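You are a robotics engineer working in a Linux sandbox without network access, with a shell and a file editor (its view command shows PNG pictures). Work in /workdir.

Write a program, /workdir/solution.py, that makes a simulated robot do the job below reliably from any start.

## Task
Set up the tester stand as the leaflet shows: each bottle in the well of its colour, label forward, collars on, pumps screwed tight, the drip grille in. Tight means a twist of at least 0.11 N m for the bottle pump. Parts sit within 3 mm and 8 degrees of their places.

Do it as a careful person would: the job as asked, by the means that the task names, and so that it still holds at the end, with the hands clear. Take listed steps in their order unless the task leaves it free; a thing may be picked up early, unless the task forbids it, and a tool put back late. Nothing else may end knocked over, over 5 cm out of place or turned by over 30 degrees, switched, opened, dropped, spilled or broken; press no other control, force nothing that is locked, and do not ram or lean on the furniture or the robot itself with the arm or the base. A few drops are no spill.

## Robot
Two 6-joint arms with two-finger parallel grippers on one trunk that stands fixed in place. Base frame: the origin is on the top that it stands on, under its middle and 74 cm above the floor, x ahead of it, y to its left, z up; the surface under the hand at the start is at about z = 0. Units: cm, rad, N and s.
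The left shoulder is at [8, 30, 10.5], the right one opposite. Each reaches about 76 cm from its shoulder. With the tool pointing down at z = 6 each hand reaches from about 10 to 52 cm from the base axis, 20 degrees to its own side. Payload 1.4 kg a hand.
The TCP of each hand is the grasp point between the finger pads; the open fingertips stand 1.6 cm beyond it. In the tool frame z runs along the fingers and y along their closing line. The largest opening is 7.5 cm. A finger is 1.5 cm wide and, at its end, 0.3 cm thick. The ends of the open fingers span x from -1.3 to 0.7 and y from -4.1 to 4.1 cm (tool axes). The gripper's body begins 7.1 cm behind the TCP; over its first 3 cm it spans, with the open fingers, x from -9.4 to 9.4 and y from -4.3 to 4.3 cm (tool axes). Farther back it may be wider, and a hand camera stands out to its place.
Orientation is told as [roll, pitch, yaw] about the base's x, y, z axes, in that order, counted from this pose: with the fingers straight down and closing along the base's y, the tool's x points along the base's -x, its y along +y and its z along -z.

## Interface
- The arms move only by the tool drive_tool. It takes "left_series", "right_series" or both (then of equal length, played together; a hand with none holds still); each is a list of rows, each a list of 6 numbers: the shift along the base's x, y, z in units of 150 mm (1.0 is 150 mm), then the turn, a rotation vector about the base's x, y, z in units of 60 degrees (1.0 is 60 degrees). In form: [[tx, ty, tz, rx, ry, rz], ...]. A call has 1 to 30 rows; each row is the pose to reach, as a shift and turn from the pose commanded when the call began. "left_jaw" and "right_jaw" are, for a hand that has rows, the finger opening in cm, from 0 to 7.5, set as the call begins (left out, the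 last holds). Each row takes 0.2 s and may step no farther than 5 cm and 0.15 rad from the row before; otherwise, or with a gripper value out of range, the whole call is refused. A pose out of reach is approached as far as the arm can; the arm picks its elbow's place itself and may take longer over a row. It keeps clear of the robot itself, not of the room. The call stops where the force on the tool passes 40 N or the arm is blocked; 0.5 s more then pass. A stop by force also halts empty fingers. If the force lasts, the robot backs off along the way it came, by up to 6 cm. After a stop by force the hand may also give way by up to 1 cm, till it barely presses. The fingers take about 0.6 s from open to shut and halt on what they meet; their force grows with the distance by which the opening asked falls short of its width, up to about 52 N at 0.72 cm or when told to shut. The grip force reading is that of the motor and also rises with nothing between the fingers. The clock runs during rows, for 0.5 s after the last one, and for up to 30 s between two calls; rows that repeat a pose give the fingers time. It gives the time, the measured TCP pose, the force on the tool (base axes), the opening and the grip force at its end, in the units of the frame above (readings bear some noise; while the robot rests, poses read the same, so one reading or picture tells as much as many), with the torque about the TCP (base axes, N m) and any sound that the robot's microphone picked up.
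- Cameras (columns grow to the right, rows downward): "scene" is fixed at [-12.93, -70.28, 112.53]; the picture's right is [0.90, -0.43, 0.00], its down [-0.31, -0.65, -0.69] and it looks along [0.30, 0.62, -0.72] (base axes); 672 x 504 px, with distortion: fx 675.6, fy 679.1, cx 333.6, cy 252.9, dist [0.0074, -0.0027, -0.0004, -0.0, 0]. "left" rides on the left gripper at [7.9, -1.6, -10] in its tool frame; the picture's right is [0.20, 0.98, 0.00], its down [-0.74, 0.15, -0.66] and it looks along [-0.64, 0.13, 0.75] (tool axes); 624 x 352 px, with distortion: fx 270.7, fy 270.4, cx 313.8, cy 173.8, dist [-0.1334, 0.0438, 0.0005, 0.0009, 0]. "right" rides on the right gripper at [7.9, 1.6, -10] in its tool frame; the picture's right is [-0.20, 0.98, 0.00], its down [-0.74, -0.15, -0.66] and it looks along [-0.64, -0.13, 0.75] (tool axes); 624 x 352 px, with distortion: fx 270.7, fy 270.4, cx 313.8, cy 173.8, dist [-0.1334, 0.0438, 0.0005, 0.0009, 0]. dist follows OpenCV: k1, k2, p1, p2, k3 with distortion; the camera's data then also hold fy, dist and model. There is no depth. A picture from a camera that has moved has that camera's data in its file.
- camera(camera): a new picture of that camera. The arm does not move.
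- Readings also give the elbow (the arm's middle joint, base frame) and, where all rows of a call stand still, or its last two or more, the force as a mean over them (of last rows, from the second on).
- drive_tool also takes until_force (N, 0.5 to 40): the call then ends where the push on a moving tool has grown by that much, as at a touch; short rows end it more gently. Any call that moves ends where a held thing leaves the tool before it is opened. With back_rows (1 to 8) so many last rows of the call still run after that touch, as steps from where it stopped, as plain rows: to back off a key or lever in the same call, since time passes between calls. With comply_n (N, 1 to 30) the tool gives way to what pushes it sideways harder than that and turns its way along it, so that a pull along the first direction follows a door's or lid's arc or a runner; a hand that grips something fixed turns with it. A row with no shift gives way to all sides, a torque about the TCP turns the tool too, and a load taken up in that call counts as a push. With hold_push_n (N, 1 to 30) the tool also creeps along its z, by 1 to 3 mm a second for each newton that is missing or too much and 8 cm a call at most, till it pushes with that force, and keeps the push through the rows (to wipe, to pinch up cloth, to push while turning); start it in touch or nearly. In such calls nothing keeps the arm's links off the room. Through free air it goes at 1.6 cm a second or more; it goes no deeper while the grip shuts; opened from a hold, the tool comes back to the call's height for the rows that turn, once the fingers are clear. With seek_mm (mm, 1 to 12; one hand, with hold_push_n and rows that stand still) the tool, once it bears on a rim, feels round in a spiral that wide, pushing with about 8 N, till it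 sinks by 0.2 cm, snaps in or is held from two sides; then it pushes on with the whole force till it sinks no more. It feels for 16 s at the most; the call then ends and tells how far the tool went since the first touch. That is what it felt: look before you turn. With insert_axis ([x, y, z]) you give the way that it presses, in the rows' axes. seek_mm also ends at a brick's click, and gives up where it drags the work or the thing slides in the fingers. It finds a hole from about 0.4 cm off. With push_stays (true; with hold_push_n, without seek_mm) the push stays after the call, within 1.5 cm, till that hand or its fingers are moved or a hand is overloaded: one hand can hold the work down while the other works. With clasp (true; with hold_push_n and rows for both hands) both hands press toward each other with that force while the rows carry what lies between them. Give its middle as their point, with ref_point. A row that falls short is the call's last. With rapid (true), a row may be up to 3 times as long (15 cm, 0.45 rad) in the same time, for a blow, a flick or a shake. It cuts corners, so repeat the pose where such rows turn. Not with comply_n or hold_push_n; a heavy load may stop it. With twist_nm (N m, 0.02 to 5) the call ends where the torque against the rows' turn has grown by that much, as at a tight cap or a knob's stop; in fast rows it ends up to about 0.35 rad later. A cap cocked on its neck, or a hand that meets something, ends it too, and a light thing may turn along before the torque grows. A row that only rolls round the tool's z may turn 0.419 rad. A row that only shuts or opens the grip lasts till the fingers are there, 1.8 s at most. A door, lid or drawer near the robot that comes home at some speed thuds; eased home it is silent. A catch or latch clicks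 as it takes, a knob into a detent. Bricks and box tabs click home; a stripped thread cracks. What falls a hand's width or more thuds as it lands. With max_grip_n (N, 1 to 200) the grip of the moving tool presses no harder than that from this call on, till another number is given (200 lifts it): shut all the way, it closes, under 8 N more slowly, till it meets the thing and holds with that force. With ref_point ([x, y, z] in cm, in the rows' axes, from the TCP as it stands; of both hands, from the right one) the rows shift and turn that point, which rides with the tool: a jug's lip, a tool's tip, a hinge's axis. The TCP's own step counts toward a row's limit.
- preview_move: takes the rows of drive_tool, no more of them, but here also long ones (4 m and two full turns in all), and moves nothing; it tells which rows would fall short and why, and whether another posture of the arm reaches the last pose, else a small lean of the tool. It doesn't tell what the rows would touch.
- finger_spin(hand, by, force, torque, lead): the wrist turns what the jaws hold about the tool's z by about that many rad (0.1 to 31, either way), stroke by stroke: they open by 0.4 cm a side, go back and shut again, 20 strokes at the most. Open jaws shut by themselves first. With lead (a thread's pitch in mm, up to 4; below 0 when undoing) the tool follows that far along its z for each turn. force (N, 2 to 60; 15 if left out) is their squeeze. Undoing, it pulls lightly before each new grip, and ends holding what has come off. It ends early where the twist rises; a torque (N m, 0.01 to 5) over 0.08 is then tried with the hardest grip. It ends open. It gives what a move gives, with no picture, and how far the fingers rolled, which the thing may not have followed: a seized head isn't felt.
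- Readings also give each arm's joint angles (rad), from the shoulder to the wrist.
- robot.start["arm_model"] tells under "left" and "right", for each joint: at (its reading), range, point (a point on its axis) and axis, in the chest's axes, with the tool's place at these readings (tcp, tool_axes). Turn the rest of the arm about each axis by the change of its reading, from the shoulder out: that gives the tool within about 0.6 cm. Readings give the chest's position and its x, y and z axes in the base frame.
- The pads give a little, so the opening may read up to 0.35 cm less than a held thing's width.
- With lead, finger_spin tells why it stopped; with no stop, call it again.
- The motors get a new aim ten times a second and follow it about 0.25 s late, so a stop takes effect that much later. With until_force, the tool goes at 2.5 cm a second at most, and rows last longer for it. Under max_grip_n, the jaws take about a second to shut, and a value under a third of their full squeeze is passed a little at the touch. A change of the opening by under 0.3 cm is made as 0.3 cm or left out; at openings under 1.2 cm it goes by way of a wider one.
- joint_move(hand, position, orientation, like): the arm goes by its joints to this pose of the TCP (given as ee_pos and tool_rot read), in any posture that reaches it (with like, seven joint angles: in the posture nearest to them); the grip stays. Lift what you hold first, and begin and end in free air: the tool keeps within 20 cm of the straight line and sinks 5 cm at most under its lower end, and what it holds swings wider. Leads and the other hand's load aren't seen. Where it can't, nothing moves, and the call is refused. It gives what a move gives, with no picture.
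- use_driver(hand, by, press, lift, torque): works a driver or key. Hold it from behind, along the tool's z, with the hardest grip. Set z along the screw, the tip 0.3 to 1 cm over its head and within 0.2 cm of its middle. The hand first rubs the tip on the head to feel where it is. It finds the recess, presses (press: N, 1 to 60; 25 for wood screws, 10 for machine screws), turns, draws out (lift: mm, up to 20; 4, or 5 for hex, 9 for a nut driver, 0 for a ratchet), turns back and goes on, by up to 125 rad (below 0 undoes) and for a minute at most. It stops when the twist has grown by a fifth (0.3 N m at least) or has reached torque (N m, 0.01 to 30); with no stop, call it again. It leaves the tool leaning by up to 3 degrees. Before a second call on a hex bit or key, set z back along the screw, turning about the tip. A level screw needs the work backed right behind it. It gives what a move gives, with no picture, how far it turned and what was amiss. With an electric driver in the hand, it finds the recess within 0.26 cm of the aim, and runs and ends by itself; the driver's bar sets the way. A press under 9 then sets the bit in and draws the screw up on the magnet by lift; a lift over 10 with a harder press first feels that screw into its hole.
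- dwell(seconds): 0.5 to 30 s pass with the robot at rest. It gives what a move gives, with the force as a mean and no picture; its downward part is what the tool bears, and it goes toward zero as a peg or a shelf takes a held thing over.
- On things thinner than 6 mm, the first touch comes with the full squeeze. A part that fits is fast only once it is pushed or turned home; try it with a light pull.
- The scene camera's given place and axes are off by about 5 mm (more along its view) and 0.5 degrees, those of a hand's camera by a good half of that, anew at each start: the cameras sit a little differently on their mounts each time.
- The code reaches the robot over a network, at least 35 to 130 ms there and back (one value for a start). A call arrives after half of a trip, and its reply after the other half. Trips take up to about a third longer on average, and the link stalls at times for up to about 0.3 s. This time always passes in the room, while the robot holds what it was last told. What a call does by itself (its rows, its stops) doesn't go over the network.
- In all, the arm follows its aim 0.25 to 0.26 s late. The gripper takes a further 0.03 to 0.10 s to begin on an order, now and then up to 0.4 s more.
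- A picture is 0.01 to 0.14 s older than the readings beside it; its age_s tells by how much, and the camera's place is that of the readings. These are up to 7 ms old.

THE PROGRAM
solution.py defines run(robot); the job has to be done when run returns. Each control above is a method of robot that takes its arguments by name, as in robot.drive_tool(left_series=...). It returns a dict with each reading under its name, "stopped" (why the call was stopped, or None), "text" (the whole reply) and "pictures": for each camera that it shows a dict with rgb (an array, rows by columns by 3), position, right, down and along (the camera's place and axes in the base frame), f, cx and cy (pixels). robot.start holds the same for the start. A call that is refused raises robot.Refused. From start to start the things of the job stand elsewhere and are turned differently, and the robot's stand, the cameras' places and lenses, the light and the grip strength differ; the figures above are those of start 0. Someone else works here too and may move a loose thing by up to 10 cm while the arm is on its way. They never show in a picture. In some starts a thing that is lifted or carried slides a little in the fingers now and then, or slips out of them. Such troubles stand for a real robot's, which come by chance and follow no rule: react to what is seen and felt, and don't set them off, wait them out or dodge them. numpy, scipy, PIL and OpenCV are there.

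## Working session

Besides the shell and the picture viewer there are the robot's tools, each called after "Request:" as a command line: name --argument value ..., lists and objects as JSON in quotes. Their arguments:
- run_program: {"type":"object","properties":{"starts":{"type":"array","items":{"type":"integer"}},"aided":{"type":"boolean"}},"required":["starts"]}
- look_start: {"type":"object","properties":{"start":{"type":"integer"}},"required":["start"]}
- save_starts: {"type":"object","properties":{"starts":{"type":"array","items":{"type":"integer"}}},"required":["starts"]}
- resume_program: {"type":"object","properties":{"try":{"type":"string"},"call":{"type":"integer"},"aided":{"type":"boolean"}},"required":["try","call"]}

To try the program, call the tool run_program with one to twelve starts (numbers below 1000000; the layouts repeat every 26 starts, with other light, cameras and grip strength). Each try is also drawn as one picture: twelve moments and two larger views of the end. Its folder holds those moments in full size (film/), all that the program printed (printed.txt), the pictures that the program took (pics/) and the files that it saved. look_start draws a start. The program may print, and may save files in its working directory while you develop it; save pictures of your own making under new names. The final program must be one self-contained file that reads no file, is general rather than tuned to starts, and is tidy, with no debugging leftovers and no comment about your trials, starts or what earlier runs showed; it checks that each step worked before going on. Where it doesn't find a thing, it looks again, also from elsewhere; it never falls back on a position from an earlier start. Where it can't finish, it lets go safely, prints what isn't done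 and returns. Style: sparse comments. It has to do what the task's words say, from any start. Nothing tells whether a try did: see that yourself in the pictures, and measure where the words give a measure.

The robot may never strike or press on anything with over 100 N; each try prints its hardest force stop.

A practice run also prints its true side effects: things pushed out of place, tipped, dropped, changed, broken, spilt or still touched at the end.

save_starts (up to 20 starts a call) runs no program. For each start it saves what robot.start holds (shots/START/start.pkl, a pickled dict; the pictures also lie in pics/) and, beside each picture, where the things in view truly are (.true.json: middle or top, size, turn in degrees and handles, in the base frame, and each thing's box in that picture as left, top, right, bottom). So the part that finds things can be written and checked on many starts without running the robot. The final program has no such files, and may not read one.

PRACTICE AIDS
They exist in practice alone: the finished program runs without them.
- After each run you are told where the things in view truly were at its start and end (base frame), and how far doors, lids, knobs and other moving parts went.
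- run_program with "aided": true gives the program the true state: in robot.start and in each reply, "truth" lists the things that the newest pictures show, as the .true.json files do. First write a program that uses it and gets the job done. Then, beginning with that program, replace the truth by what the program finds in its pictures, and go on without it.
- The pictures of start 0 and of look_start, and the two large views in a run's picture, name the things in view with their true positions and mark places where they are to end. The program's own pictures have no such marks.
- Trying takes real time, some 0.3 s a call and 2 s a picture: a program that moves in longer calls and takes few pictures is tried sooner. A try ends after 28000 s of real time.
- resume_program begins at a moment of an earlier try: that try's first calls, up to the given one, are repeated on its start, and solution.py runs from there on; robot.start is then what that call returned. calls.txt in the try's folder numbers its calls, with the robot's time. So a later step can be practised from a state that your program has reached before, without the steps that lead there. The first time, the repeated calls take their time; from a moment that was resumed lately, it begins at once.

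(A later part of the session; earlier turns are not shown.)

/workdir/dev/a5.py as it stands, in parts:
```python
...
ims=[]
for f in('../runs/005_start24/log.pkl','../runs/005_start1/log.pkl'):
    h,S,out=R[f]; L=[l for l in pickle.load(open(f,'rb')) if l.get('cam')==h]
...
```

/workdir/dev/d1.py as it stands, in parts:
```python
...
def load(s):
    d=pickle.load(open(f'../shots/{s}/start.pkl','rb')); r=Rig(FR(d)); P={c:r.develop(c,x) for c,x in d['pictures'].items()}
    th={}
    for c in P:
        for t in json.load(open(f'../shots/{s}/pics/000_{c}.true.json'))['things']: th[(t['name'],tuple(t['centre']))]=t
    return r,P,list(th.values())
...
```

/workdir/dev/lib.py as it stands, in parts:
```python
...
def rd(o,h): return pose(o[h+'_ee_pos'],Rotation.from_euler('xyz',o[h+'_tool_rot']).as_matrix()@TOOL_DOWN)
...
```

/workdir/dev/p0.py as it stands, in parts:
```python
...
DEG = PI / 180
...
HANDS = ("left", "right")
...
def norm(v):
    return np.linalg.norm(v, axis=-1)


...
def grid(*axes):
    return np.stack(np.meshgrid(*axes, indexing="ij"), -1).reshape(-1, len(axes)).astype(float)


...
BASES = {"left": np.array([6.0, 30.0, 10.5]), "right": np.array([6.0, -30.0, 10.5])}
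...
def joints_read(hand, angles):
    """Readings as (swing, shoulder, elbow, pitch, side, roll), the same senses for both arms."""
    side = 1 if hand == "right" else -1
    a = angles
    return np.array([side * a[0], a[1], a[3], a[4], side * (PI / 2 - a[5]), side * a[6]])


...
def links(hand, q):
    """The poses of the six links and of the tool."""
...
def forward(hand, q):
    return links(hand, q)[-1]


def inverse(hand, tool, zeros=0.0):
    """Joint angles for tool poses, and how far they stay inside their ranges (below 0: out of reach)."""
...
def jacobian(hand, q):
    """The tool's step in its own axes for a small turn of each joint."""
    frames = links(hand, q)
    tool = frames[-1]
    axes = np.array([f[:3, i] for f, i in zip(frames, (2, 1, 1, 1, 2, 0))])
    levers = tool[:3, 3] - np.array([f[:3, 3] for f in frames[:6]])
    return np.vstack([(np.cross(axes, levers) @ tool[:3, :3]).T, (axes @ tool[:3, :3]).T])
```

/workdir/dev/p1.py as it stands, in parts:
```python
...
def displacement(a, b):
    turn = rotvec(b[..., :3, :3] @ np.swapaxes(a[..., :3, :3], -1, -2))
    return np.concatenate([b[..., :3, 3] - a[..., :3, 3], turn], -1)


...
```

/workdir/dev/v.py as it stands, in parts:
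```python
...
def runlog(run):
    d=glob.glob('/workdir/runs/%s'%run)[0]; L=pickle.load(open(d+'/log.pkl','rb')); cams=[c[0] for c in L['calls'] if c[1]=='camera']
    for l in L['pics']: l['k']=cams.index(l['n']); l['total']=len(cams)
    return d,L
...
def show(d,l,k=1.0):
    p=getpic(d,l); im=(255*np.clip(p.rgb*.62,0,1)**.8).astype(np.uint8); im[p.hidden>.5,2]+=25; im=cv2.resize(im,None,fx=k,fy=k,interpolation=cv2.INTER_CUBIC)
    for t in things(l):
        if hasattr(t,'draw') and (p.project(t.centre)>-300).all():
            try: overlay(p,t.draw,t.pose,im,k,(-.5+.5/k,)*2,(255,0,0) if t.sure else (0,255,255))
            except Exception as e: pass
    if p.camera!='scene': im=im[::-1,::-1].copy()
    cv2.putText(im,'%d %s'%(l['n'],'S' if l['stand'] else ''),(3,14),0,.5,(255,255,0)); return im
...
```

View /workdir/runs/008_start4/film.png

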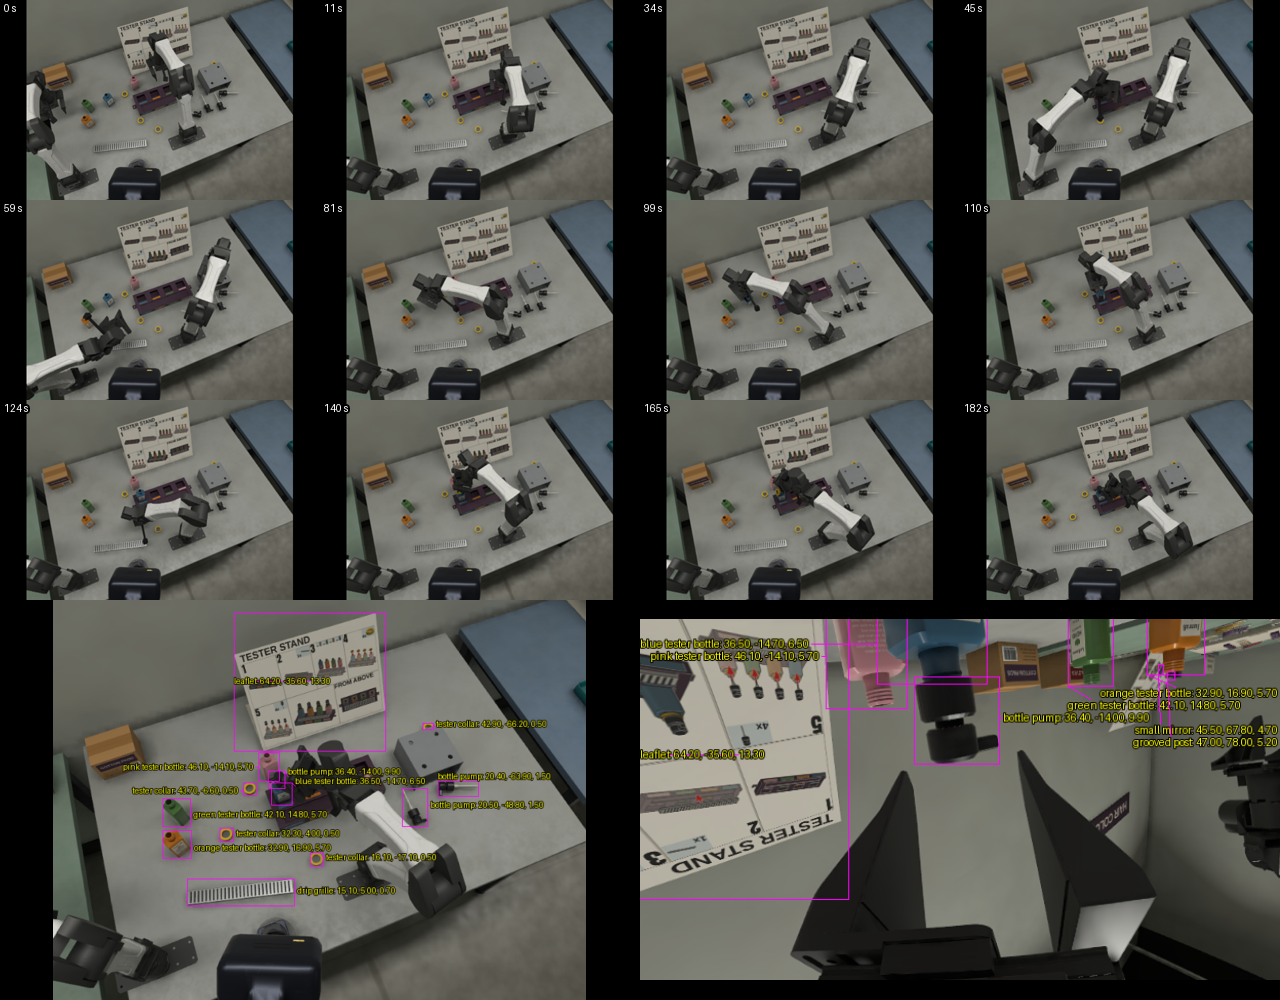

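```bash
cd /workdir/dev && python v.py 008_start4 1.25 39 43 45 53 76 78
```

```text
(no output)
```

View /tmp/a.png

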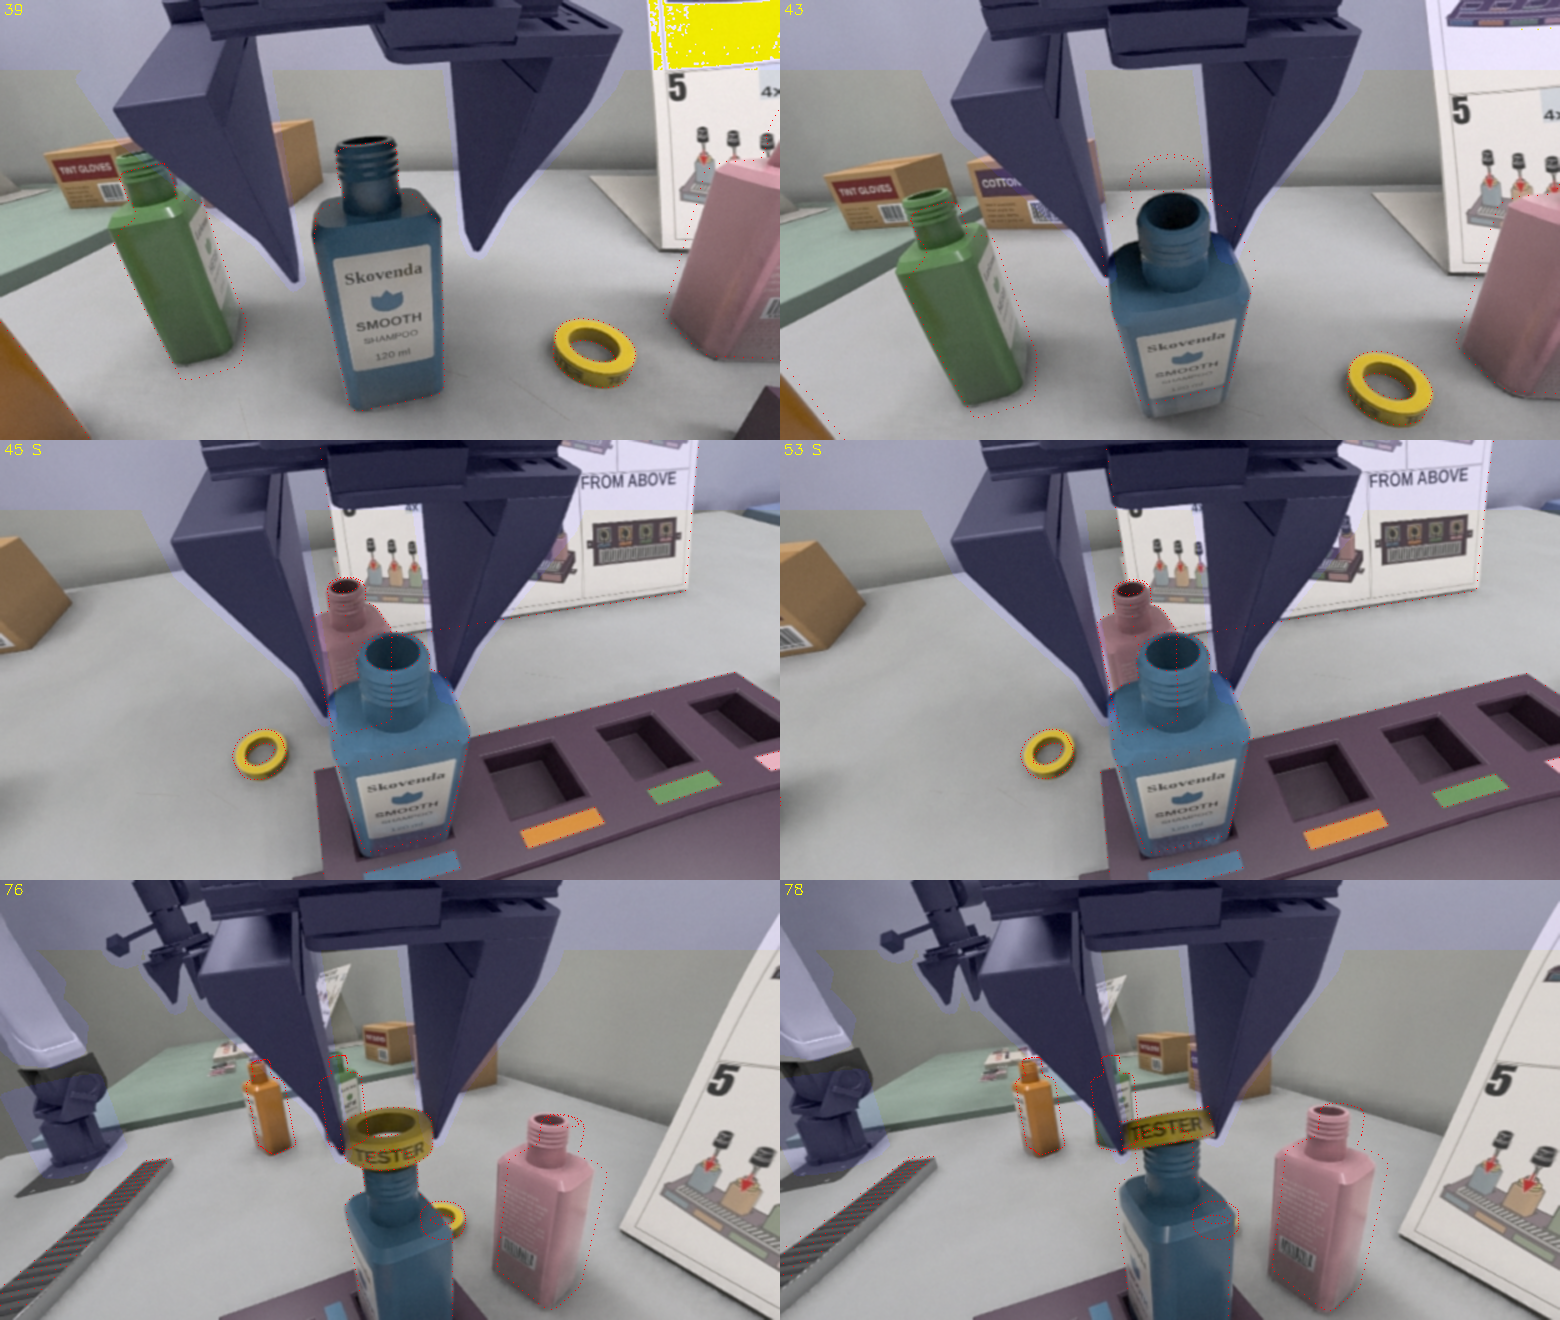

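```bash
cd /workdir/dev && sed -i 's/im\[p.hidden>.5,2\]+=25;/im[p.hidden>.5,2]=np.minimum(im[p.hidden>.5,2],230)+25;/' v.py && python v.py 008_start4 1.25 86 92 95 103 109 114
```

```text
(no output)
```

View /tmp/a.png

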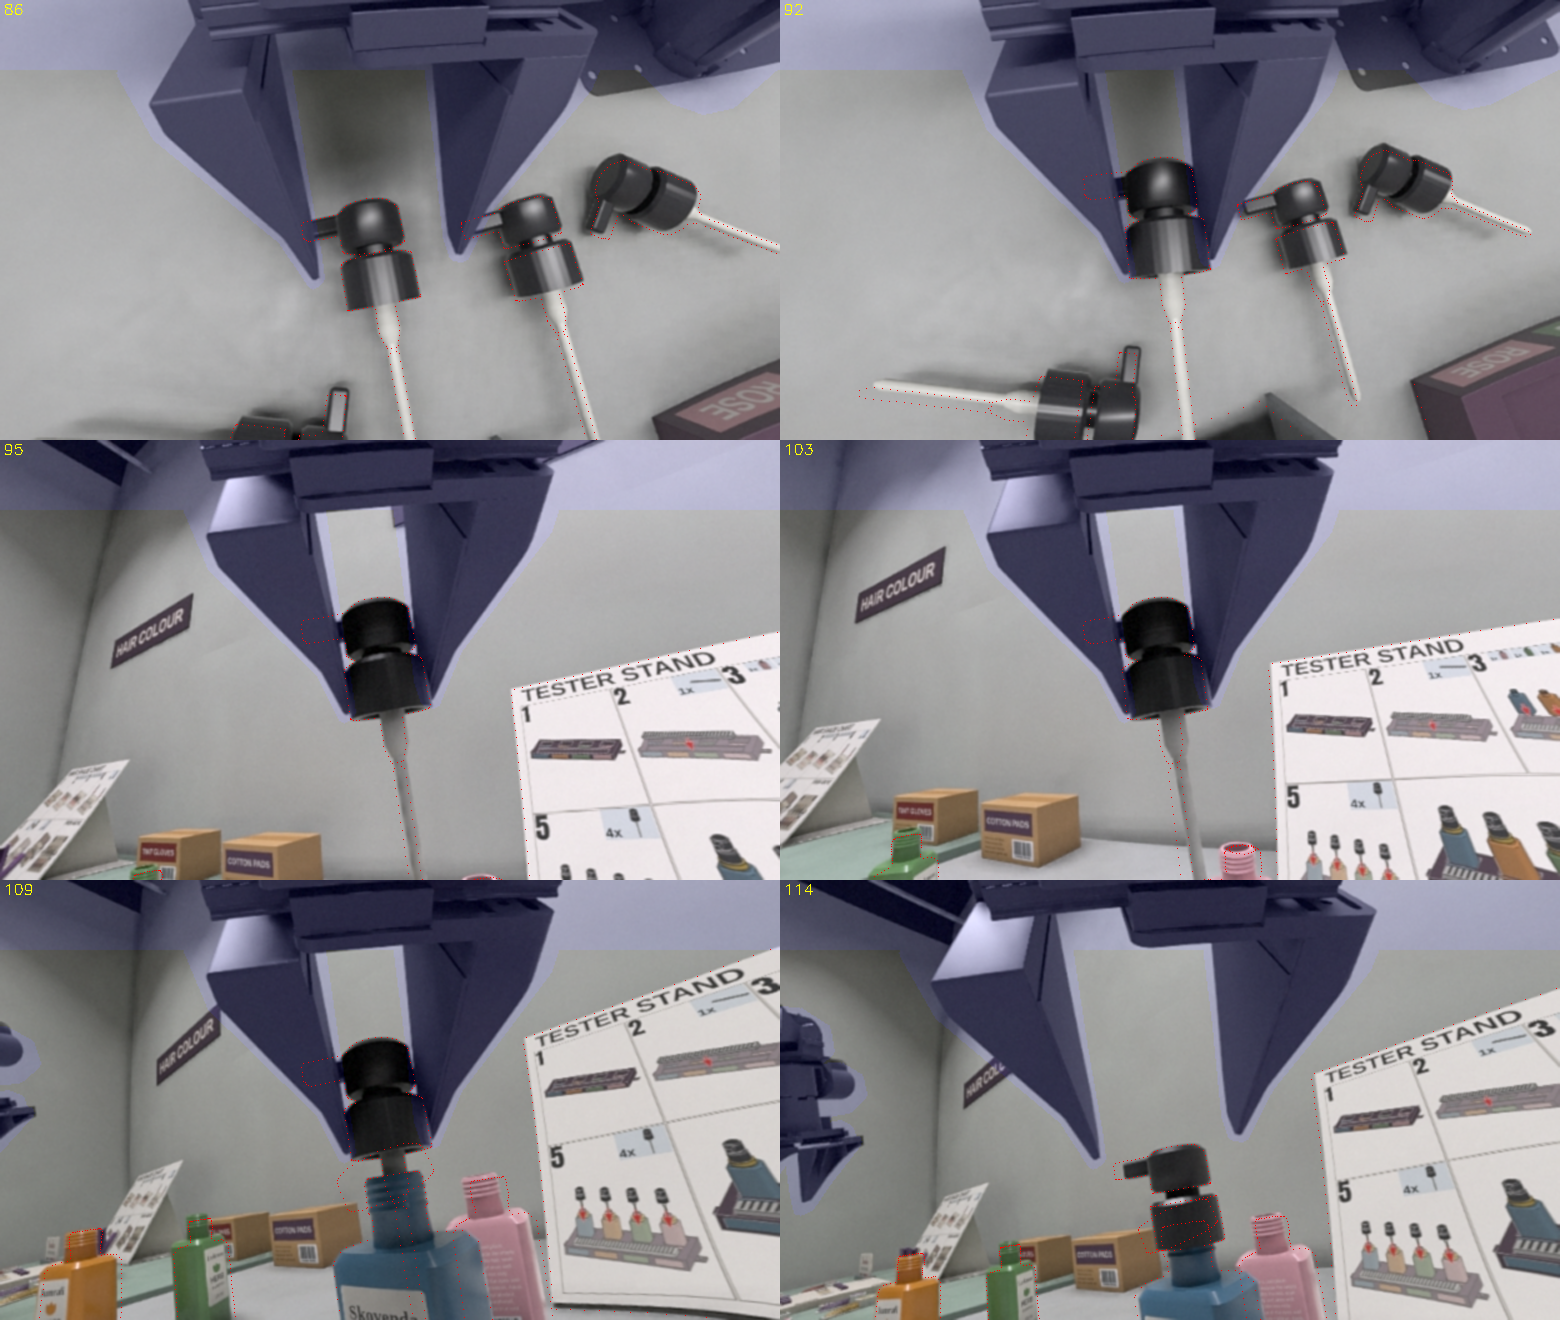

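```bash
cd /workdir/dev && python - <<'E'
from v import *
d,L=runlog('008_start4')
for n,k,kw,o,st in L['calls']:
    if 82<=n<=94 and k!='camera':
        q=joints_read('right',o['right_joint angles']); print(n,kw,o['stopped'],o['time'],o['right_ee_pos'],'q',q,'aim',st['right'][0],o['right_contact_force']); 
        if n in(91,): print(o['text'])
E
```

```text
82 {'right_jaw': 5.4399999999999995} None 144.2 [28.72, -41.31, 17.33] q [-0.85  -0.222  1.936  1.129  0.529  0.323] aim [ 0.297 -0.062  1.704  1.078  0.476 -0.967] [1.3, -1.1, 1.2]
83 {'right_jaw': 5.4399999999999995} None 148.4 [12.47, -56.75, 6.77] q [-1.744  0.119  2.08   1.065  0.438  1.415] aim [-0.888 -0.182  1.923  1.188  0.612  0.3  ] [0.3, -1.4, 1.1]
85 {} None 149.8 [13.97, -55.85, 4.36] q [-1.744  0.061  2.297  0.817  0.54   1.47 ] aim [-1.777  0.107  2.144  0.998  0.489  1.433] [-0.9, -0.8, -0.8]
87 {} None 151.2 [14.95, -56.69, 3.21] q [-1.707  0.091  2.327  0.705  0.557  1.511] aim [-1.766  0.035  2.356  0.73   0.625  1.492] [-0.6, -0.2, 0.4]
88 {} None 152.2 [14.96, -56.72, 2.91] q [-1.707  0.101  2.328  0.698  0.557  1.513] aim [-1.725  0.096  2.384  0.621  0.636  1.532] [-0.5, 0.7, 2.0]
89 {} None 153.2 [15.02, -56.5, 2.94] q [-1.705  0.101  2.328  0.707  0.555  1.511] aim [-1.724  0.102  2.387  0.62   0.62   1.534] [-1.3, -1.4, 0.0]
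90 {'max_grip_n': 30, 'right_jaw': 0.0} None 154.8 [15.11, -56.44, 2.9] q [-1.703  0.101  2.33   0.707  0.555  1.513] aim [-1.723  0.082  2.388  0.648  0.62   1.519] [-1.4, -1.1, 0.3]
91 {} None 156.2 [15.13, -56.71, 6.29] q [-1.7    0.037  2.243  0.857  0.557  1.515] aim [-1.723  0.082  2.388  0.648  0.62   1.519] [-0.3, 0.8, -1.6]
time: 156.2
left_ee_pos: [23.42, 48.11, 21.6]
left_tool_rot: [-0.035, -0.328, 0.86]
left_contact_force: [-0.2, 0.1, -0.6]
left_ft_torque: [0.04, -0.03, 0.0]
left_gripper_width: 7.49
left_grip_force: 0.1
left_joint angles: [-0.826, -0.152, 0.0, 1.59, 1.374, 1.548, 0.033]
left_elbow: [4.69, 28.49, 36.58]
right_ee_pos: [15.13, -56.71, 6.29]
right_tool_rot: [0.04, 0.555, 3.08]
right_contact_force: [-0.3, 0.8, -1.6]
right_ft_torque: [-0.02, 0.01, 0.01]
right_gripper_width: 3.06
right_grip_force: 27.2
right_joint angles: [-1.7, 0.037, 0.0, 2.243, 0.857, 1.014, 1.515]
right_elbow: [5.6, -33.0, 36.91]
right joints allow a turn about the tool's z of: [0.524, -3.84]
chest position: [0.02, -0.0, 10.53]
chest axes: [[1.0, 0.0, 0.0], [0.0, 1.0, 0.0], [0.0, 0.0, 1.0]]
93 {} None 160.6 [32.51, -44.43, 27.14] q [-0.719 -0.553  1.997  0.7    0.203  0.853] aim [-1.727  0.004  2.281  0.807  0.621  1.519] [-0.3, -0.1, -1.4]
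94 {} None 164.6 [35.7, -14.52, 22.49] q [ 0.44  -0.583  2.293  0.222  0.124 -0.161] aim [-0.773 -0.54   1.974  0.675  0.315  0.813] [1.0, -0.2, 1.3]
```

```bash
cd /workdir/dev && python - <<'E'
from v import *
d,L=runlog('008_start4')
C=L['calls']
for (n,k,kw,o,st),nx in zip(C,C[1:]):
    if k!='camera':
        q=inverse('right',rd(o,'right'))[0]; aim,sag=nx[4]['right']; D=displacement(forward('right',q),forward('right',aim))
        extra=[l for l in o['text'].split('\n') if not l.startswith(('left','right','time','chest'))]
        print(n,'lag',((aim-q)*1000).round(),'sag',(sag*1000).round(),D[:3].round(1),(D[3:]/DEG).round(1),extra)
E
```

```text
36 lag [ -0.  25. -23.  -7. -13.  -5.] sag [-5. 10. -6.  4. -1.  6.] [ 0.7  0.3 -0.3] [-0.4 -0.7 -0.1] []
38 lag [ -5.  17.   7. -14.  -9.  12.] sag [-2.  9. -7.  2.  3.  2.] [ 0.3 -0.2 -0.9] [-0.5  0.2 -1.1] []
40 lag [  4.  21.   6. -16. -12.  11.] sag [-2. 10. -8. -0.  3. -1.] [ 0.1  0.1 -1. ] [-0.6  0.1 -0.6] []
41 lag [  5.  20.   5.  -7. -14.  10.] sag [-2. 10. -8. -0.  3. -1.] [-0.  0. -1.] [-0.9  0.3 -0.6] []
42 lag [  1.  17. -26.  20.  -1.  -2.] sag [-2.  9. -9.  3.  3. -1.] [ 0.1  0.1 -0.1] [-0.5  0.4  0.1] []
44 lag [-4.  8.  3. 17. 17. 10.] sag [  0.   4. -10.   4.   2.  -2.] [-0.5 -0.  -0.3] [ 0.3  1.9 -0.7] []
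46 lag [ -4. -10. -13.  13.  14. -10.] sag [ 1.  1. -5.  2. -0.  1.] [-0.1  0.   0.7] [ 0.9 -0.3  0.4] []
48 lag [  4. -20.  11.  -7. -11.  -7.] sag [-0. -4. -4.  4.  3.  4.] [-0.1 -0.1  0.4] [-0.2 -1.1  0.6] []
50 lag [  8. -23. -22.  19.  15.   9.] sag [ 1. -9. -6.  5.  1. -0.] [-0.3  0.5  1.4] [ 1.4 -1.   0.1] []
52 lag [  8. -31.  -4.  -8.  10.  -7.] sag [  2. -20.  -6.   5.  -3.   3.] [-0.   0.5  1.2] [ 1.5 -2.1  1. ] []
54 lag [  8. -28.  10.  -5.  -4.   3.] sag [  2. -20.  -6.   5.  -3.   3.] [-0.2  0.2  0.7] [ 0.4 -1.3  0.2] []
56 lag [  7. -23.  11.  -5.  -3.   3.] sag [  2. -20.  -6.   5.  -3.   3.] [-0.2  0.1  0.5] [ 0.3 -1.   0.2] []
57 lag [  7.   5. -19.  17.  -4.  11.] sag [ 2. -6. -5.  5. -3.  0.] [-0.1  0.2  0.3] [-0.2  0.1 -0.2] []
59 lag [  7.  11.   1. -10. -19.   9.] sag [ 1. -2. -9.  4. -3. -2.] [ 0.2  0.1 -0.2] [-0.3 -0.9 -0.3] []
61 lag [ -6.  12.   8. -12.   9.  -7.] sag [ 1.  0. -8.  2. -5.  2.] [-0.  -0.1 -0.5] [-0.4  0.6  0.2] []
63 lag [ -9.   7.  11. -12.  12. -12.] sag [-1. -1. -5.  1. -5.  2.] [-0.1 -0.2 -0.5] [-0.3  0.7  0.3] []
64 lag [ -3. -13.  15. -12.  -3.   2.] sag [ 1. -2. -2.  1. -5.  2.] [ 0.  -0.2 -0. ] [ 0.5 -0.4 -0.3] []
65 lag [  4. -14.  12.   2.  11.   1.] sag [-0. -3. -3.  1. -5.  2.] [-0.4 -0.1 -0. ] [0.4 0.5 0.4] []
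66 lag [  3. -10.   7.   1.  11.   1.] sag [-0. -3. -3.  1. -5.  2.] [-0.3  0.   0. ] [0.5 0.4 0.3] []
67 lag [  2. -12. -19.  20.  -4.   3.] sag [-0. -3. -4.  4. -5.  2.] [0.1 0.1 0.8] [ 0.5 -0.5 -0.1] []
69 lag [ -4.   9. -21.  20.  16. -15.] sag [ 1. -2. -5.  6. -3.  1.] [0.1 0.1 0.3] [0.5 0.3 0.8] []
71 lag [  7.   8.  14. -21.  12.  20.] sag [ 1. -2. -3. -6. -3.  3.] [-0.1  0.5 -0.5] [ 0.7  0.9 -0.3] []
73 lag [ 13.   8.   2. -15. -16.  12.] sag [ 4. -2. -3. -4. -2.  1.] [ 0.2  0.3 -0.3] [-0.6 -0.3 -0.2] []
75 lag [ 10.   6. -11.   8.  13.  -8.] sag [ 4. -3.  0. -4. -2.  3.] [-0.2  0.5  0.1] [0.5 0.2 1.2] []
77 lag [ 10.  47.  39. -18. -22.  -3.] sag [ 4. -3.  0. -4. -2.  3.] [-0.4 -0.2 -2.7] [-2.5  3.2  0.2] []
79 lag [ 13.  50.  40. -17. -25.  -3.] sag [ 4. -3.  0. -4. -2.  3.] [-0.5 -0.2 -2.9] [-2.8  3.4  0.3] []
80 lag [  9.  46. -97. 109. -20. -16.] sag [ 10.  50. -74.  86. -32.   1.] [-0.2 -0.1  0.8] [-2.2  2.4  0.8] []
82 lag [-38.  41. -14.  60.  84. -25.] sag [ 10.  50. -74.  86. -32.   1.] [-0.3  0.5  0.2] [ 6.  -0.6  0.2] []
83 lag [-33. -12.  62. -68.  52.  17.] sag [-23. -14.  36. -40.  58.   2.] [-0.1 -0.  -0.6] [-1.1 -2.7 -3.1] []
85 lag [-23. -24.  58. -86.  86.  22.] sag [-26. -14.  40. -69.  64.   5.] [ 0.4 -0.3  0.4] [-3.1 -4.4 -2.4] []
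87 lag [-17.   6.  58. -85.  80.  21.] sag [-25.  -9.  42. -71.  64.   6.] [ 0.5  0.1 -0.3] [-1.2 -4.5 -1.9] []
88 lag [-17.  -1.  60. -79.  65.  20.] sag [-24. -10.  43. -68.  64.   6.] [ 0.4  0.2 -0.3] [-1.1 -3.6 -1.8] []
89 lag [-18. -18.  60. -60.  66.   7.] sag [-24.  -9.  45. -71.  64.   6.] [0.4 0.5 0. ] [-1.3 -3.6 -1.3] []
90 lag [-20. -20.  59. -59.  64.   7.] sag [-24.  -9.  45. -71.  64.   6.] [0.3 0.4 0.1] [-1.4 -3.5 -1.4] []
91 lag [-26. -32.  38. -51.  64.   3.] sag [-24. -21.  48. -67.  64.   6.] [ 0.  -0.3  0.7] [-3.  -3.3 -1.5] []
93 lag [-54.  13. -24. -24. 112. -40.] sag [-24. -21.  48. -67.  64.   6.] [ 0.3 -0.2  1.3] [-0.6 -2.9  3.5] []
94 lag [-23.  54. -62.  72.  72. -17.] sag [-27.  38. -64.  70.  86.   1.] [ 0.1  0.4 -0.3] [-0.8  3.5  2.9] []
96 lag [ -25.   66. -106.  122.   67.  -28.] sag [-23.  55. -89. 105.  54. -12.] [0.1 0.1 0.4] [-1.1  4.1  2.6] []
98 lag [ -21.   61. -101.  121.   49.  -36.] sag [-19.  53. -87. 107.  35. -17.] [ 0.  -0.1  0.4] [-1.3  3.6  2.2] []
100 lag [-21.  48. -78.  89.  50. -35.] sag [-17.  55. -90. 104.  34. -19.] [ 0.1 -0.   0.4] [-0.9  2.4  2.2] []
102 lag [-27.  58. -96. 107.  50.  11.] sag [-31.  52. -86.  99.  63.  -5.] [0.1 0.  0.3] [-0.2  4.5  0.7] []
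104 lag [-15.  57. -66.  84.  46. -32.] sag [-12.  50. -83.  98.  33. -17.] [ 0.2  0.1 -0.3] [-1.   3.3  2.2] []
106 lag [ -5.  43. -69.  86.  19.  -6.] sag [-11.  50. -83.  99.  34. -19.] [0.1 0.1 0.1] [-0.7  3.2  0.8] []
108 lag [ -9.  40. -80.  81.  32. -11.] sag [-13.  50. -83.  96.  46. -22.] [0.3 0.3 0.8] [-0.3  2.2  1.4] []
110 lag [-21.  60. -61.  98.  60. -33.] sag [-13.  50. -83.  96.  46. -22.] [-0.1  0.1 -0.9] [-1.2  4.6  2.6] []
112 lag [-18.  58. -65.  96.  51. -29.] sag [-13.  50. -83.  96.  46. -22.] [-0.   0.1 -0.6] [-1.2  4.2  2.2] []
113 lag [-27.  63. -97. 134.  55. -48.] sag [-17.  70. -83. 119.  43. -33.] [-0.1 -0.2  0.3] [-1.5  4.1  2.4] []
```

```bash
cd /workdir/dev && python - <<'E'
from v import *
d,L=runlog('008_start4')
C=L['calls']
for (n,k,kw,o,st),nx in zip(C,C[1:]):
    if k!='camera' and (42<=n<=57 or 69<=n<=80):
        q=inverse('right',rd(o,'right'))[0]; aim,sag=nx[4]['right']
        print(n,'q',(q*1000).round(),'aim',(aim*1000).round(),o['right_ee_pos'],forward('right',aim)[:3,3].round(2),o['right_contact_force'],o['right_ft_torque'])
E
```

```text
42 q [ 772.  576. 1203.  881. -134.  315.] aim [ 773.  593. 1178.  901. -135.  314.] [41.72, 3.58, 10.17] [41.77  3.68 10.04] [-2.4, -2.6, -2.6] [0.03, -0.04, -0.01]
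44 q [ 411.  357. 1390. 1265.  -17.  418.] aim [ 407.  365. 1393. 1283.   -0.  428.] [37.94, -14.44, 12.45] [ 37.46 -14.47  12.17] [-0.5, -0.3, -0.6] [-0.03, -0.08, 0.0]
46 q [ 405.  356. 1362. 1283.   -2.  410.] aim [ 401.  346. 1349. 1297.   12.  401.] [38.11, -14.36, 13.21] [ 38.02 -14.34  13.92] [-2.3, 0.0, -3.2] [0.0, -0.05, -0.03]
48 q [ 412.  357. 1378. 1270.  -13.  401.] aim [ 416.  337. 1389. 1263.  -24.  394.] [38.06, -14.36, 12.78] [ 37.97 -14.46  13.15] [2.2, 0.1, -0.1] [0.01, -0.01, 0.0]
50 q [ 412.  356. 1379. 1273.   -5.  411.] aim [ 420.  333. 1357. 1292.   10.  420.] [37.91, -14.22, 12.78] [ 37.61 -13.72  14.14] [0.2, -0.9, -2.5] [-0.02, -0.07, 0.01]
52 q [ 414.  356. 1377. 1274.    2.  397.] aim [ 422.  324. 1373. 1266.   12.  389.] [37.86, -14.12, 12.86] [ 37.83 -13.65  14.03] [0.8, 0.2, -2.3] [-0.04, -0.02, 0.01]
54 q [ 416.  339. 1502. 1146.  -18.  397.] aim [ 424.  311. 1512. 1141.  -22.  400.] [38.1, -14.3, 10.25] [ 37.88 -14.13  10.93] [2.1, 0.3, -0.8] [0.0, 0.01, 0.03]
56 q [ 416.  335. 1501. 1146.  -19.  397.] aim [ 424.  311. 1512. 1141.  -22.  400.] [38.11, -14.28, 10.41] [ 37.88 -14.13  10.93] [2.7, 0.5, 0.1] [0.02, 0.02, 0.05]
57 q [ 424.  309. 1256. 1401.  -19.  410.] aim [ 431.  314. 1237. 1418.  -23.  421.] [37.07, -14.4, 17.41] [ 36.94 -14.2   17.7 ] [-1.8, -0.4, -1.9] [0.01, -0.03, 0.01]
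69 q [ 349.   34. 1687. 1067.  433. -921.] aim [ 345.   44. 1666. 1086.  448. -936.] [36.49, -14.86, 15.73] [ 36.54 -14.76  16.04] [-2.0, 0.1, -1.0] [-0.04, -0.03, -0.02]
71 q [ 354.   35. 1727. 1035.  438. -925.] aim [ 362.   43. 1741. 1014.  450. -905.] [36.28, -14.66, 14.69] [ 36.19 -14.17  14.16] [0.1, 0.1, 1.8] [-0.05, 0.04, 0.01]
73 q [ 357.   35. 1727. 1014.  429. -908.] aim [ 370.   43. 1729.  999.  413. -896.] [36.69, -14.53, 14.75] [ 36.88 -14.24  14.49] [-0.5, -0.3, 0.7] [-0.01, 0.03, 0.03]
75 q [ 363.   35. 1727. 1016.  435. -919.] aim [ 373.   42. 1716. 1024.  448. -926.] [36.56, -14.3, 14.76] [ 36.4  -13.76  14.9 ] [-0.8, -0.2, -1.4] [0.01, -0.07, -0.02]
77 q [ 366.   -4. 1832.  888.  435. -891.] aim [ 376.   44. 1871.  871.  413. -894.] [36.79, -14.0, 13.54] [ 36.36 -14.21  10.81] [-2.1, -2.0, 11.6] [-0.07, 0.15, 0.0]
79 q [ 363.   -7. 1830.  887.  438. -891.] aim [ 376.   44. 1871.  871.  413. -894.] [36.86, -14.05, 13.7] [ 36.36 -14.21  10.81] [-0.5, -0.9, 0.0] [0.03, 0.02, 0.02]
80 q [ 287. -108. 1801.  969.  496. -951.] aim [ 297.  -62. 1704. 1078.  476. -967.] [36.19, -16.12, 17.49] [ 35.99 -16.23  18.3 ] [-0.4, 1.0, -1.1] [0.01, -0.05, -0.04]
```

```bash
cd /workdir/dev && cat > k1.py <<'E'
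from v import *
d,L=runlog('008_start4')
C=L['calls']; A=[]
for (n,k,kw,o,st),nx in zip(C,C[1:]):
    if k!='camera':
        T=rd(o,'right'); q=inverse('right',T)[0]; aim,sag=nx[4]['right']; J=jacobian('right',q); R=T[:3,:3]
        W=np.r_[R.T@o['right_contact_force']/100,R.T@o['right_ft_torque']]; tau=-J.T@W
        A.append((aim-q,tau))
        if n<81: print(n,'lag',((aim-q)*1000).round(),'tau',tau.round(2),'lag*',(tau/[80,80,80,10,10,10]*1000).round())
E
python k1.py; ls ../runs/003_start4 ../runs/004_start4 ../runs/005_start1; cat x1.py | head -40
```

```text
36 lag [ -0.  25. -23.  -7. -13.  -5.] tau [ 0.03 -0.27 -0.88 -0.78 -0.02 -0.02] lag* [  0.  -3. -11. -78.  -2.  -2.]
38 lag [ -5.  17.   7. -14.  -9.  12.] tau [-0.38  0.05 -0.14 -0.18 -0.13  0.03] lag* [ -5.   1.  -2. -18. -13.   3.]
40 lag [  4.  21.   6. -16. -12.  11.] tau [-0.14  0.3   0.12 -0.05 -0.06  0.03] lag* [-2.  4.  2. -5. -6.  3.]
41 lag [  5.  20.   5.  -7. -14.  10.] tau [ 0.03  1.23  0.52 -0.18 -0.05  0.01] lag* [  0.  15.   6. -18.  -5.   1.]
42 lag [  1.  17. -26.  20.  -1.  -2.] tau [ 0.13 -1.18 -1.59 -0.97  0.04  0.05] lag* [  2. -15. -20. -97.   4.   5.]
44 lag [-4.  8.  3. 17. 17. 10.] tau [ 0.02 -0.13 -0.22 -0.07  0.08  0.02] lag* [ 0. -2. -3. -7.  8.  2.]
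46 lag [ -4. -10. -13.  13.  14. -10.] tau [-0.33 -0.97 -1.2  -0.45 -0.08 -0.02] lag* [ -4. -12. -15. -45.  -8.  -2.]
48 lag [  4. -20.  11.  -7. -11.  -7.] tau [ 0.31 -0.07  0.45  0.52  0.13 -0.  ] lag* [ 4. -1.  6. 52. 13. -0.]
50 lag [  8. -23. -22.  19.  15.   9.] tau [ 0.31 -0.78 -0.59  0.03  0.24  0.06] lag* [  4. -10.  -7.   3.  24.   6.]
52 lag [  8. -31.  -4.  -8.  10.  -7.] tau [ 0.05 -0.79 -0.38  0.22  0.11  0.01] lag* [  1. -10.  -5.  22.  11.   1.]
54 lag [  8. -28.  10.  -5.  -4.   3.] tau [ 0.2  -0.27  0.31  0.49  0.1   0.02] lag* [ 3. -3.  4. 49. 10.  2.]
56 lag [  7. -23.  11.  -5.  -3.   3.] tau [0.21 0.03 0.68 0.64 0.08 0.03] lag* [ 3.  0.  9. 64.  8.  3.]
57 lag [  7.   5. -19.  17.  -4.  11.] tau [-0.17 -0.47 -0.77 -0.41 -0.04  0.03] lag* [ -2.  -6. -10. -41.  -4.   3.]
59 lag [  7.  11.   1. -10. -19.   9.] tau [ 0.1   0.04 -0.05 -0.12  0.02  0.05] lag* [  1.   0.  -1. -12.   2.   5.]
61 lag [ -6.  12.   8. -12.   9.  -7.] tau [-0.16  0.28  0.1  -0.17 -0.05  0.02] lag* [ -2.   3.   1. -17.  -5.   2.]
63 lag [ -9.   7.  11. -12.  12. -12.] tau [-0.05  0.58  1.    0.42  0.05 -0.06] lag* [-1.  7. 13. 42.  5. -6.]
64 lag [ -3. -13.  15. -12.  -3.   2.] tau [ 0.01 -0.06  0.23  0.22  0.01 -0.04] lag* [ 0. -1.  3. 22.  1. -4.]
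65 lag [  4. -14.  12.   2.  11.   1.] tau [-0.11  0.06  0.39  0.29 -0.03 -0.03] lag* [-1.  1.  5. 29. -3. -3.]
66 lag [  3. -10.   7.   1.  11.   1.] tau [ 0.07  0.28  0.75  0.42  0.09 -0.09] lag* [ 1.  3.  9. 42.  9. -9.]
67 lag [  2. -12. -19.  20.  -4.   3.] tau [ 0.02 -0.35 -0.11  0.24 -0.03 -0.04] lag* [ 0. -4. -1. 24. -3. -4.]
69 lag [ -4.   9. -21.  20.  16. -15.] tau [-0.31 -0.21 -0.69 -0.48 -0.07 -0.08] lag* [ -4.  -3.  -9. -48.  -7.  -8.]
71 lag [  7.   8.  14. -21.  12.  20.] tau [-0.02  0.51  0.53  0.08 -0.05  0.  ] lag* [-0.  6.  7.  8. -5.  0.]
73 lag [ 13.   8.   2. -15. -16.  12.] tau [-0.02  0.22  0.06 -0.12 -0.03 -0.  ] lag* [ -0.   3.   1. -12.  -3.  -0.]
75 lag [ 10.   6. -11.   8.  13.  -8.] tau [-0.04 -0.35 -0.55 -0.21  0.04 -0.02] lag* [ -1.  -4.  -7. -21.   4.  -2.]
77 lag [ 10.  47.  39. -18. -22.  -3.] tau [ 0.28  3.68  2.99  0.07 -0.26 -0.09] lag* [  3.  46.  37.   7. -26.  -9.]
79 lag [ 13.  50.  40. -17. -25.  -3.] tau [ 0.18  0.02 -0.19 -0.19  0.06 -0.01] lag* [  2.   0.  -2. -19.   6.  -1.]
80 lag [  9.  46. -97. 109. -20. -16.] tau [-0.32 -0.28 -0.34 -0.07 -0.11 -0.04] lag* [ -4.  -4.  -4.  -7. -11.  -4.]
../runs/003_start4:
pics

../runs/004_start4:
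calls.txt
film
film.png
log.pkl
pics
printed.txt
solution.py

../runs/005_start1:
calls.txt
film
film.png
log.pkl
pics
printed.txt
solution.py

import pickle, time
class X:
    def __init__(s,robot):
        s.r=robot; s.last=robot.start; s.log=[]; s.cmd={}
    def q(s,h): return joints_read(h,s.last[h+'_joint angles'])
    def read(s,h): return pose(s.last[h+'_ee_pos'],Rotation.from_euler('xyz',s.last[h+'_tool_rot']).as_matrix()@TOOL_DOWN)
    def note(s,h,kind):
        s.log.append(dict(kind=kind,hand=h,cmd=s.cmd[h].copy(),o={k:v for k,v in s.last.items() if k not in('pictures','text')}))
    def jm(s,h,T):
        t=time.time()
        s.last=s.r.joint_move(hand=h,position=list(T[:3,3]),orientation=list(Rotation.from_matrix(T[:3,:3]@TOOL_DOWN).as_euler('xyz')))
        s.cmd[h]=inverse(h,T)[0]; s.note(h,'jm'); print('jm',(s.q(h)-s.cmd[h]).round(3),s.last['time'],round(time.time()-t,1))
    def go(s,h,q,hold=1,step=.1,**kw):
        q0=s.cmd[h]; T0=forward(h,q0)
        n=int(max(1,np.ceil(max(abs(q-q0).max()/step,norm(forward(h,q)[:3,3]-T0[:3,3])/3.5,norm(rotvec(forward(h,q)@inv(T0)))/.12))))
        if n>26:
            s.go(h,(q0+q)/2,0); return s.go(h,q,hold)
        Ts=forward(h,q0+(q-q0)*np.r_[np.arange(1,n+1)/n,[1]*hold][:,None])
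        rows=np.c_[(Ts[:,:3,3]-T0[:3,3])/15,rotvec(Ts[:,:3,:3]@T0[:3,:3].T)/(PI/3)]
        s.last=s.r.drive_tool(**{h+'_series':rows.tolist()},**kw); s.cmd[h]=q.copy(); s.note(h,'go')
        if s.last['stopped']: print('STOP',s.last['stopped'])
    def look(s,c,h):
        t=time.time(); o=s.r.camera(camera=c); s.log.append(dict(kind='pic',cam=c,hand=h,cmd=s.cmd[h].copy(),o=s.log[-1]['o'],pic=o['pictures'][c],truth=o.get('truth'))); s.tp=time.time()-t
    def dump(s): pickle.dump(s.log,open('log.pkl','wb'))
```

```bash
cd /workdir/dev && cat > k2.py <<'E'
from lib import *
import matplotlib; matplotlib.use('Agg'); import matplotlib.pyplot as plt
fig,ax=plt.subplots(2,6,figsize=(18,8))
for r,mk in zip(['004_start4','005_start1','005_start17','005_start2','005_start24'],'osx+^'):
    L=[l for l in pickle.load(open('/workdir/runs/%s/log.pkl'%r,'rb')) if l['kind']!='pic']
    for h in HANDS:
        M=[l for l in L if l['hand']==h]
        for a,b in zip(M,M[1:]):
            if b['kind']!='go' or b['o']['stopped']: continue
            qa,qb=[inverse(h,rd(l['o'],h))[0] for l in (a,b)]; lag=b['cmd']-qb; mv=qb-qa
            fr=links(h,qb); lev=[norm(f[:2,3]-BASES[h][:2]) for f in fr]; com=(0.5*lev[2]+1.0*lev[3]+1.0*lev[5]+.3*lev[6])/2.8
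            for j in range(6):
                c='r' if mv[j]>.003 else 'b' if mv[j]<-.003 else 'k'
                ax[0,j].plot(com,lag[j]*1e3,c+mk,ms=4); ax[1,j].plot(np.sign(mv[j])*np.log10(1+abs(mv[j])*1e3),lag[j]*1e3,c+mk,ms=4)
for a in ax.ravel(): a.set_ylim(-45,45); a.grid()
plt.tight_layout(); plt.savefig('/tmp/a.png',dpi=85)
E
python k2.py
```

```text
Traceback (most recent call last):
  File "/workdir/dev/k2.py", line 2, in <module>
    import matplotlib; matplotlib.use('Agg'); import matplotlib.pyplot as plt
    ^^^^^^^^^^^^^^^^^
ModuleNotFoundError: No module named 'matplotlib'
```

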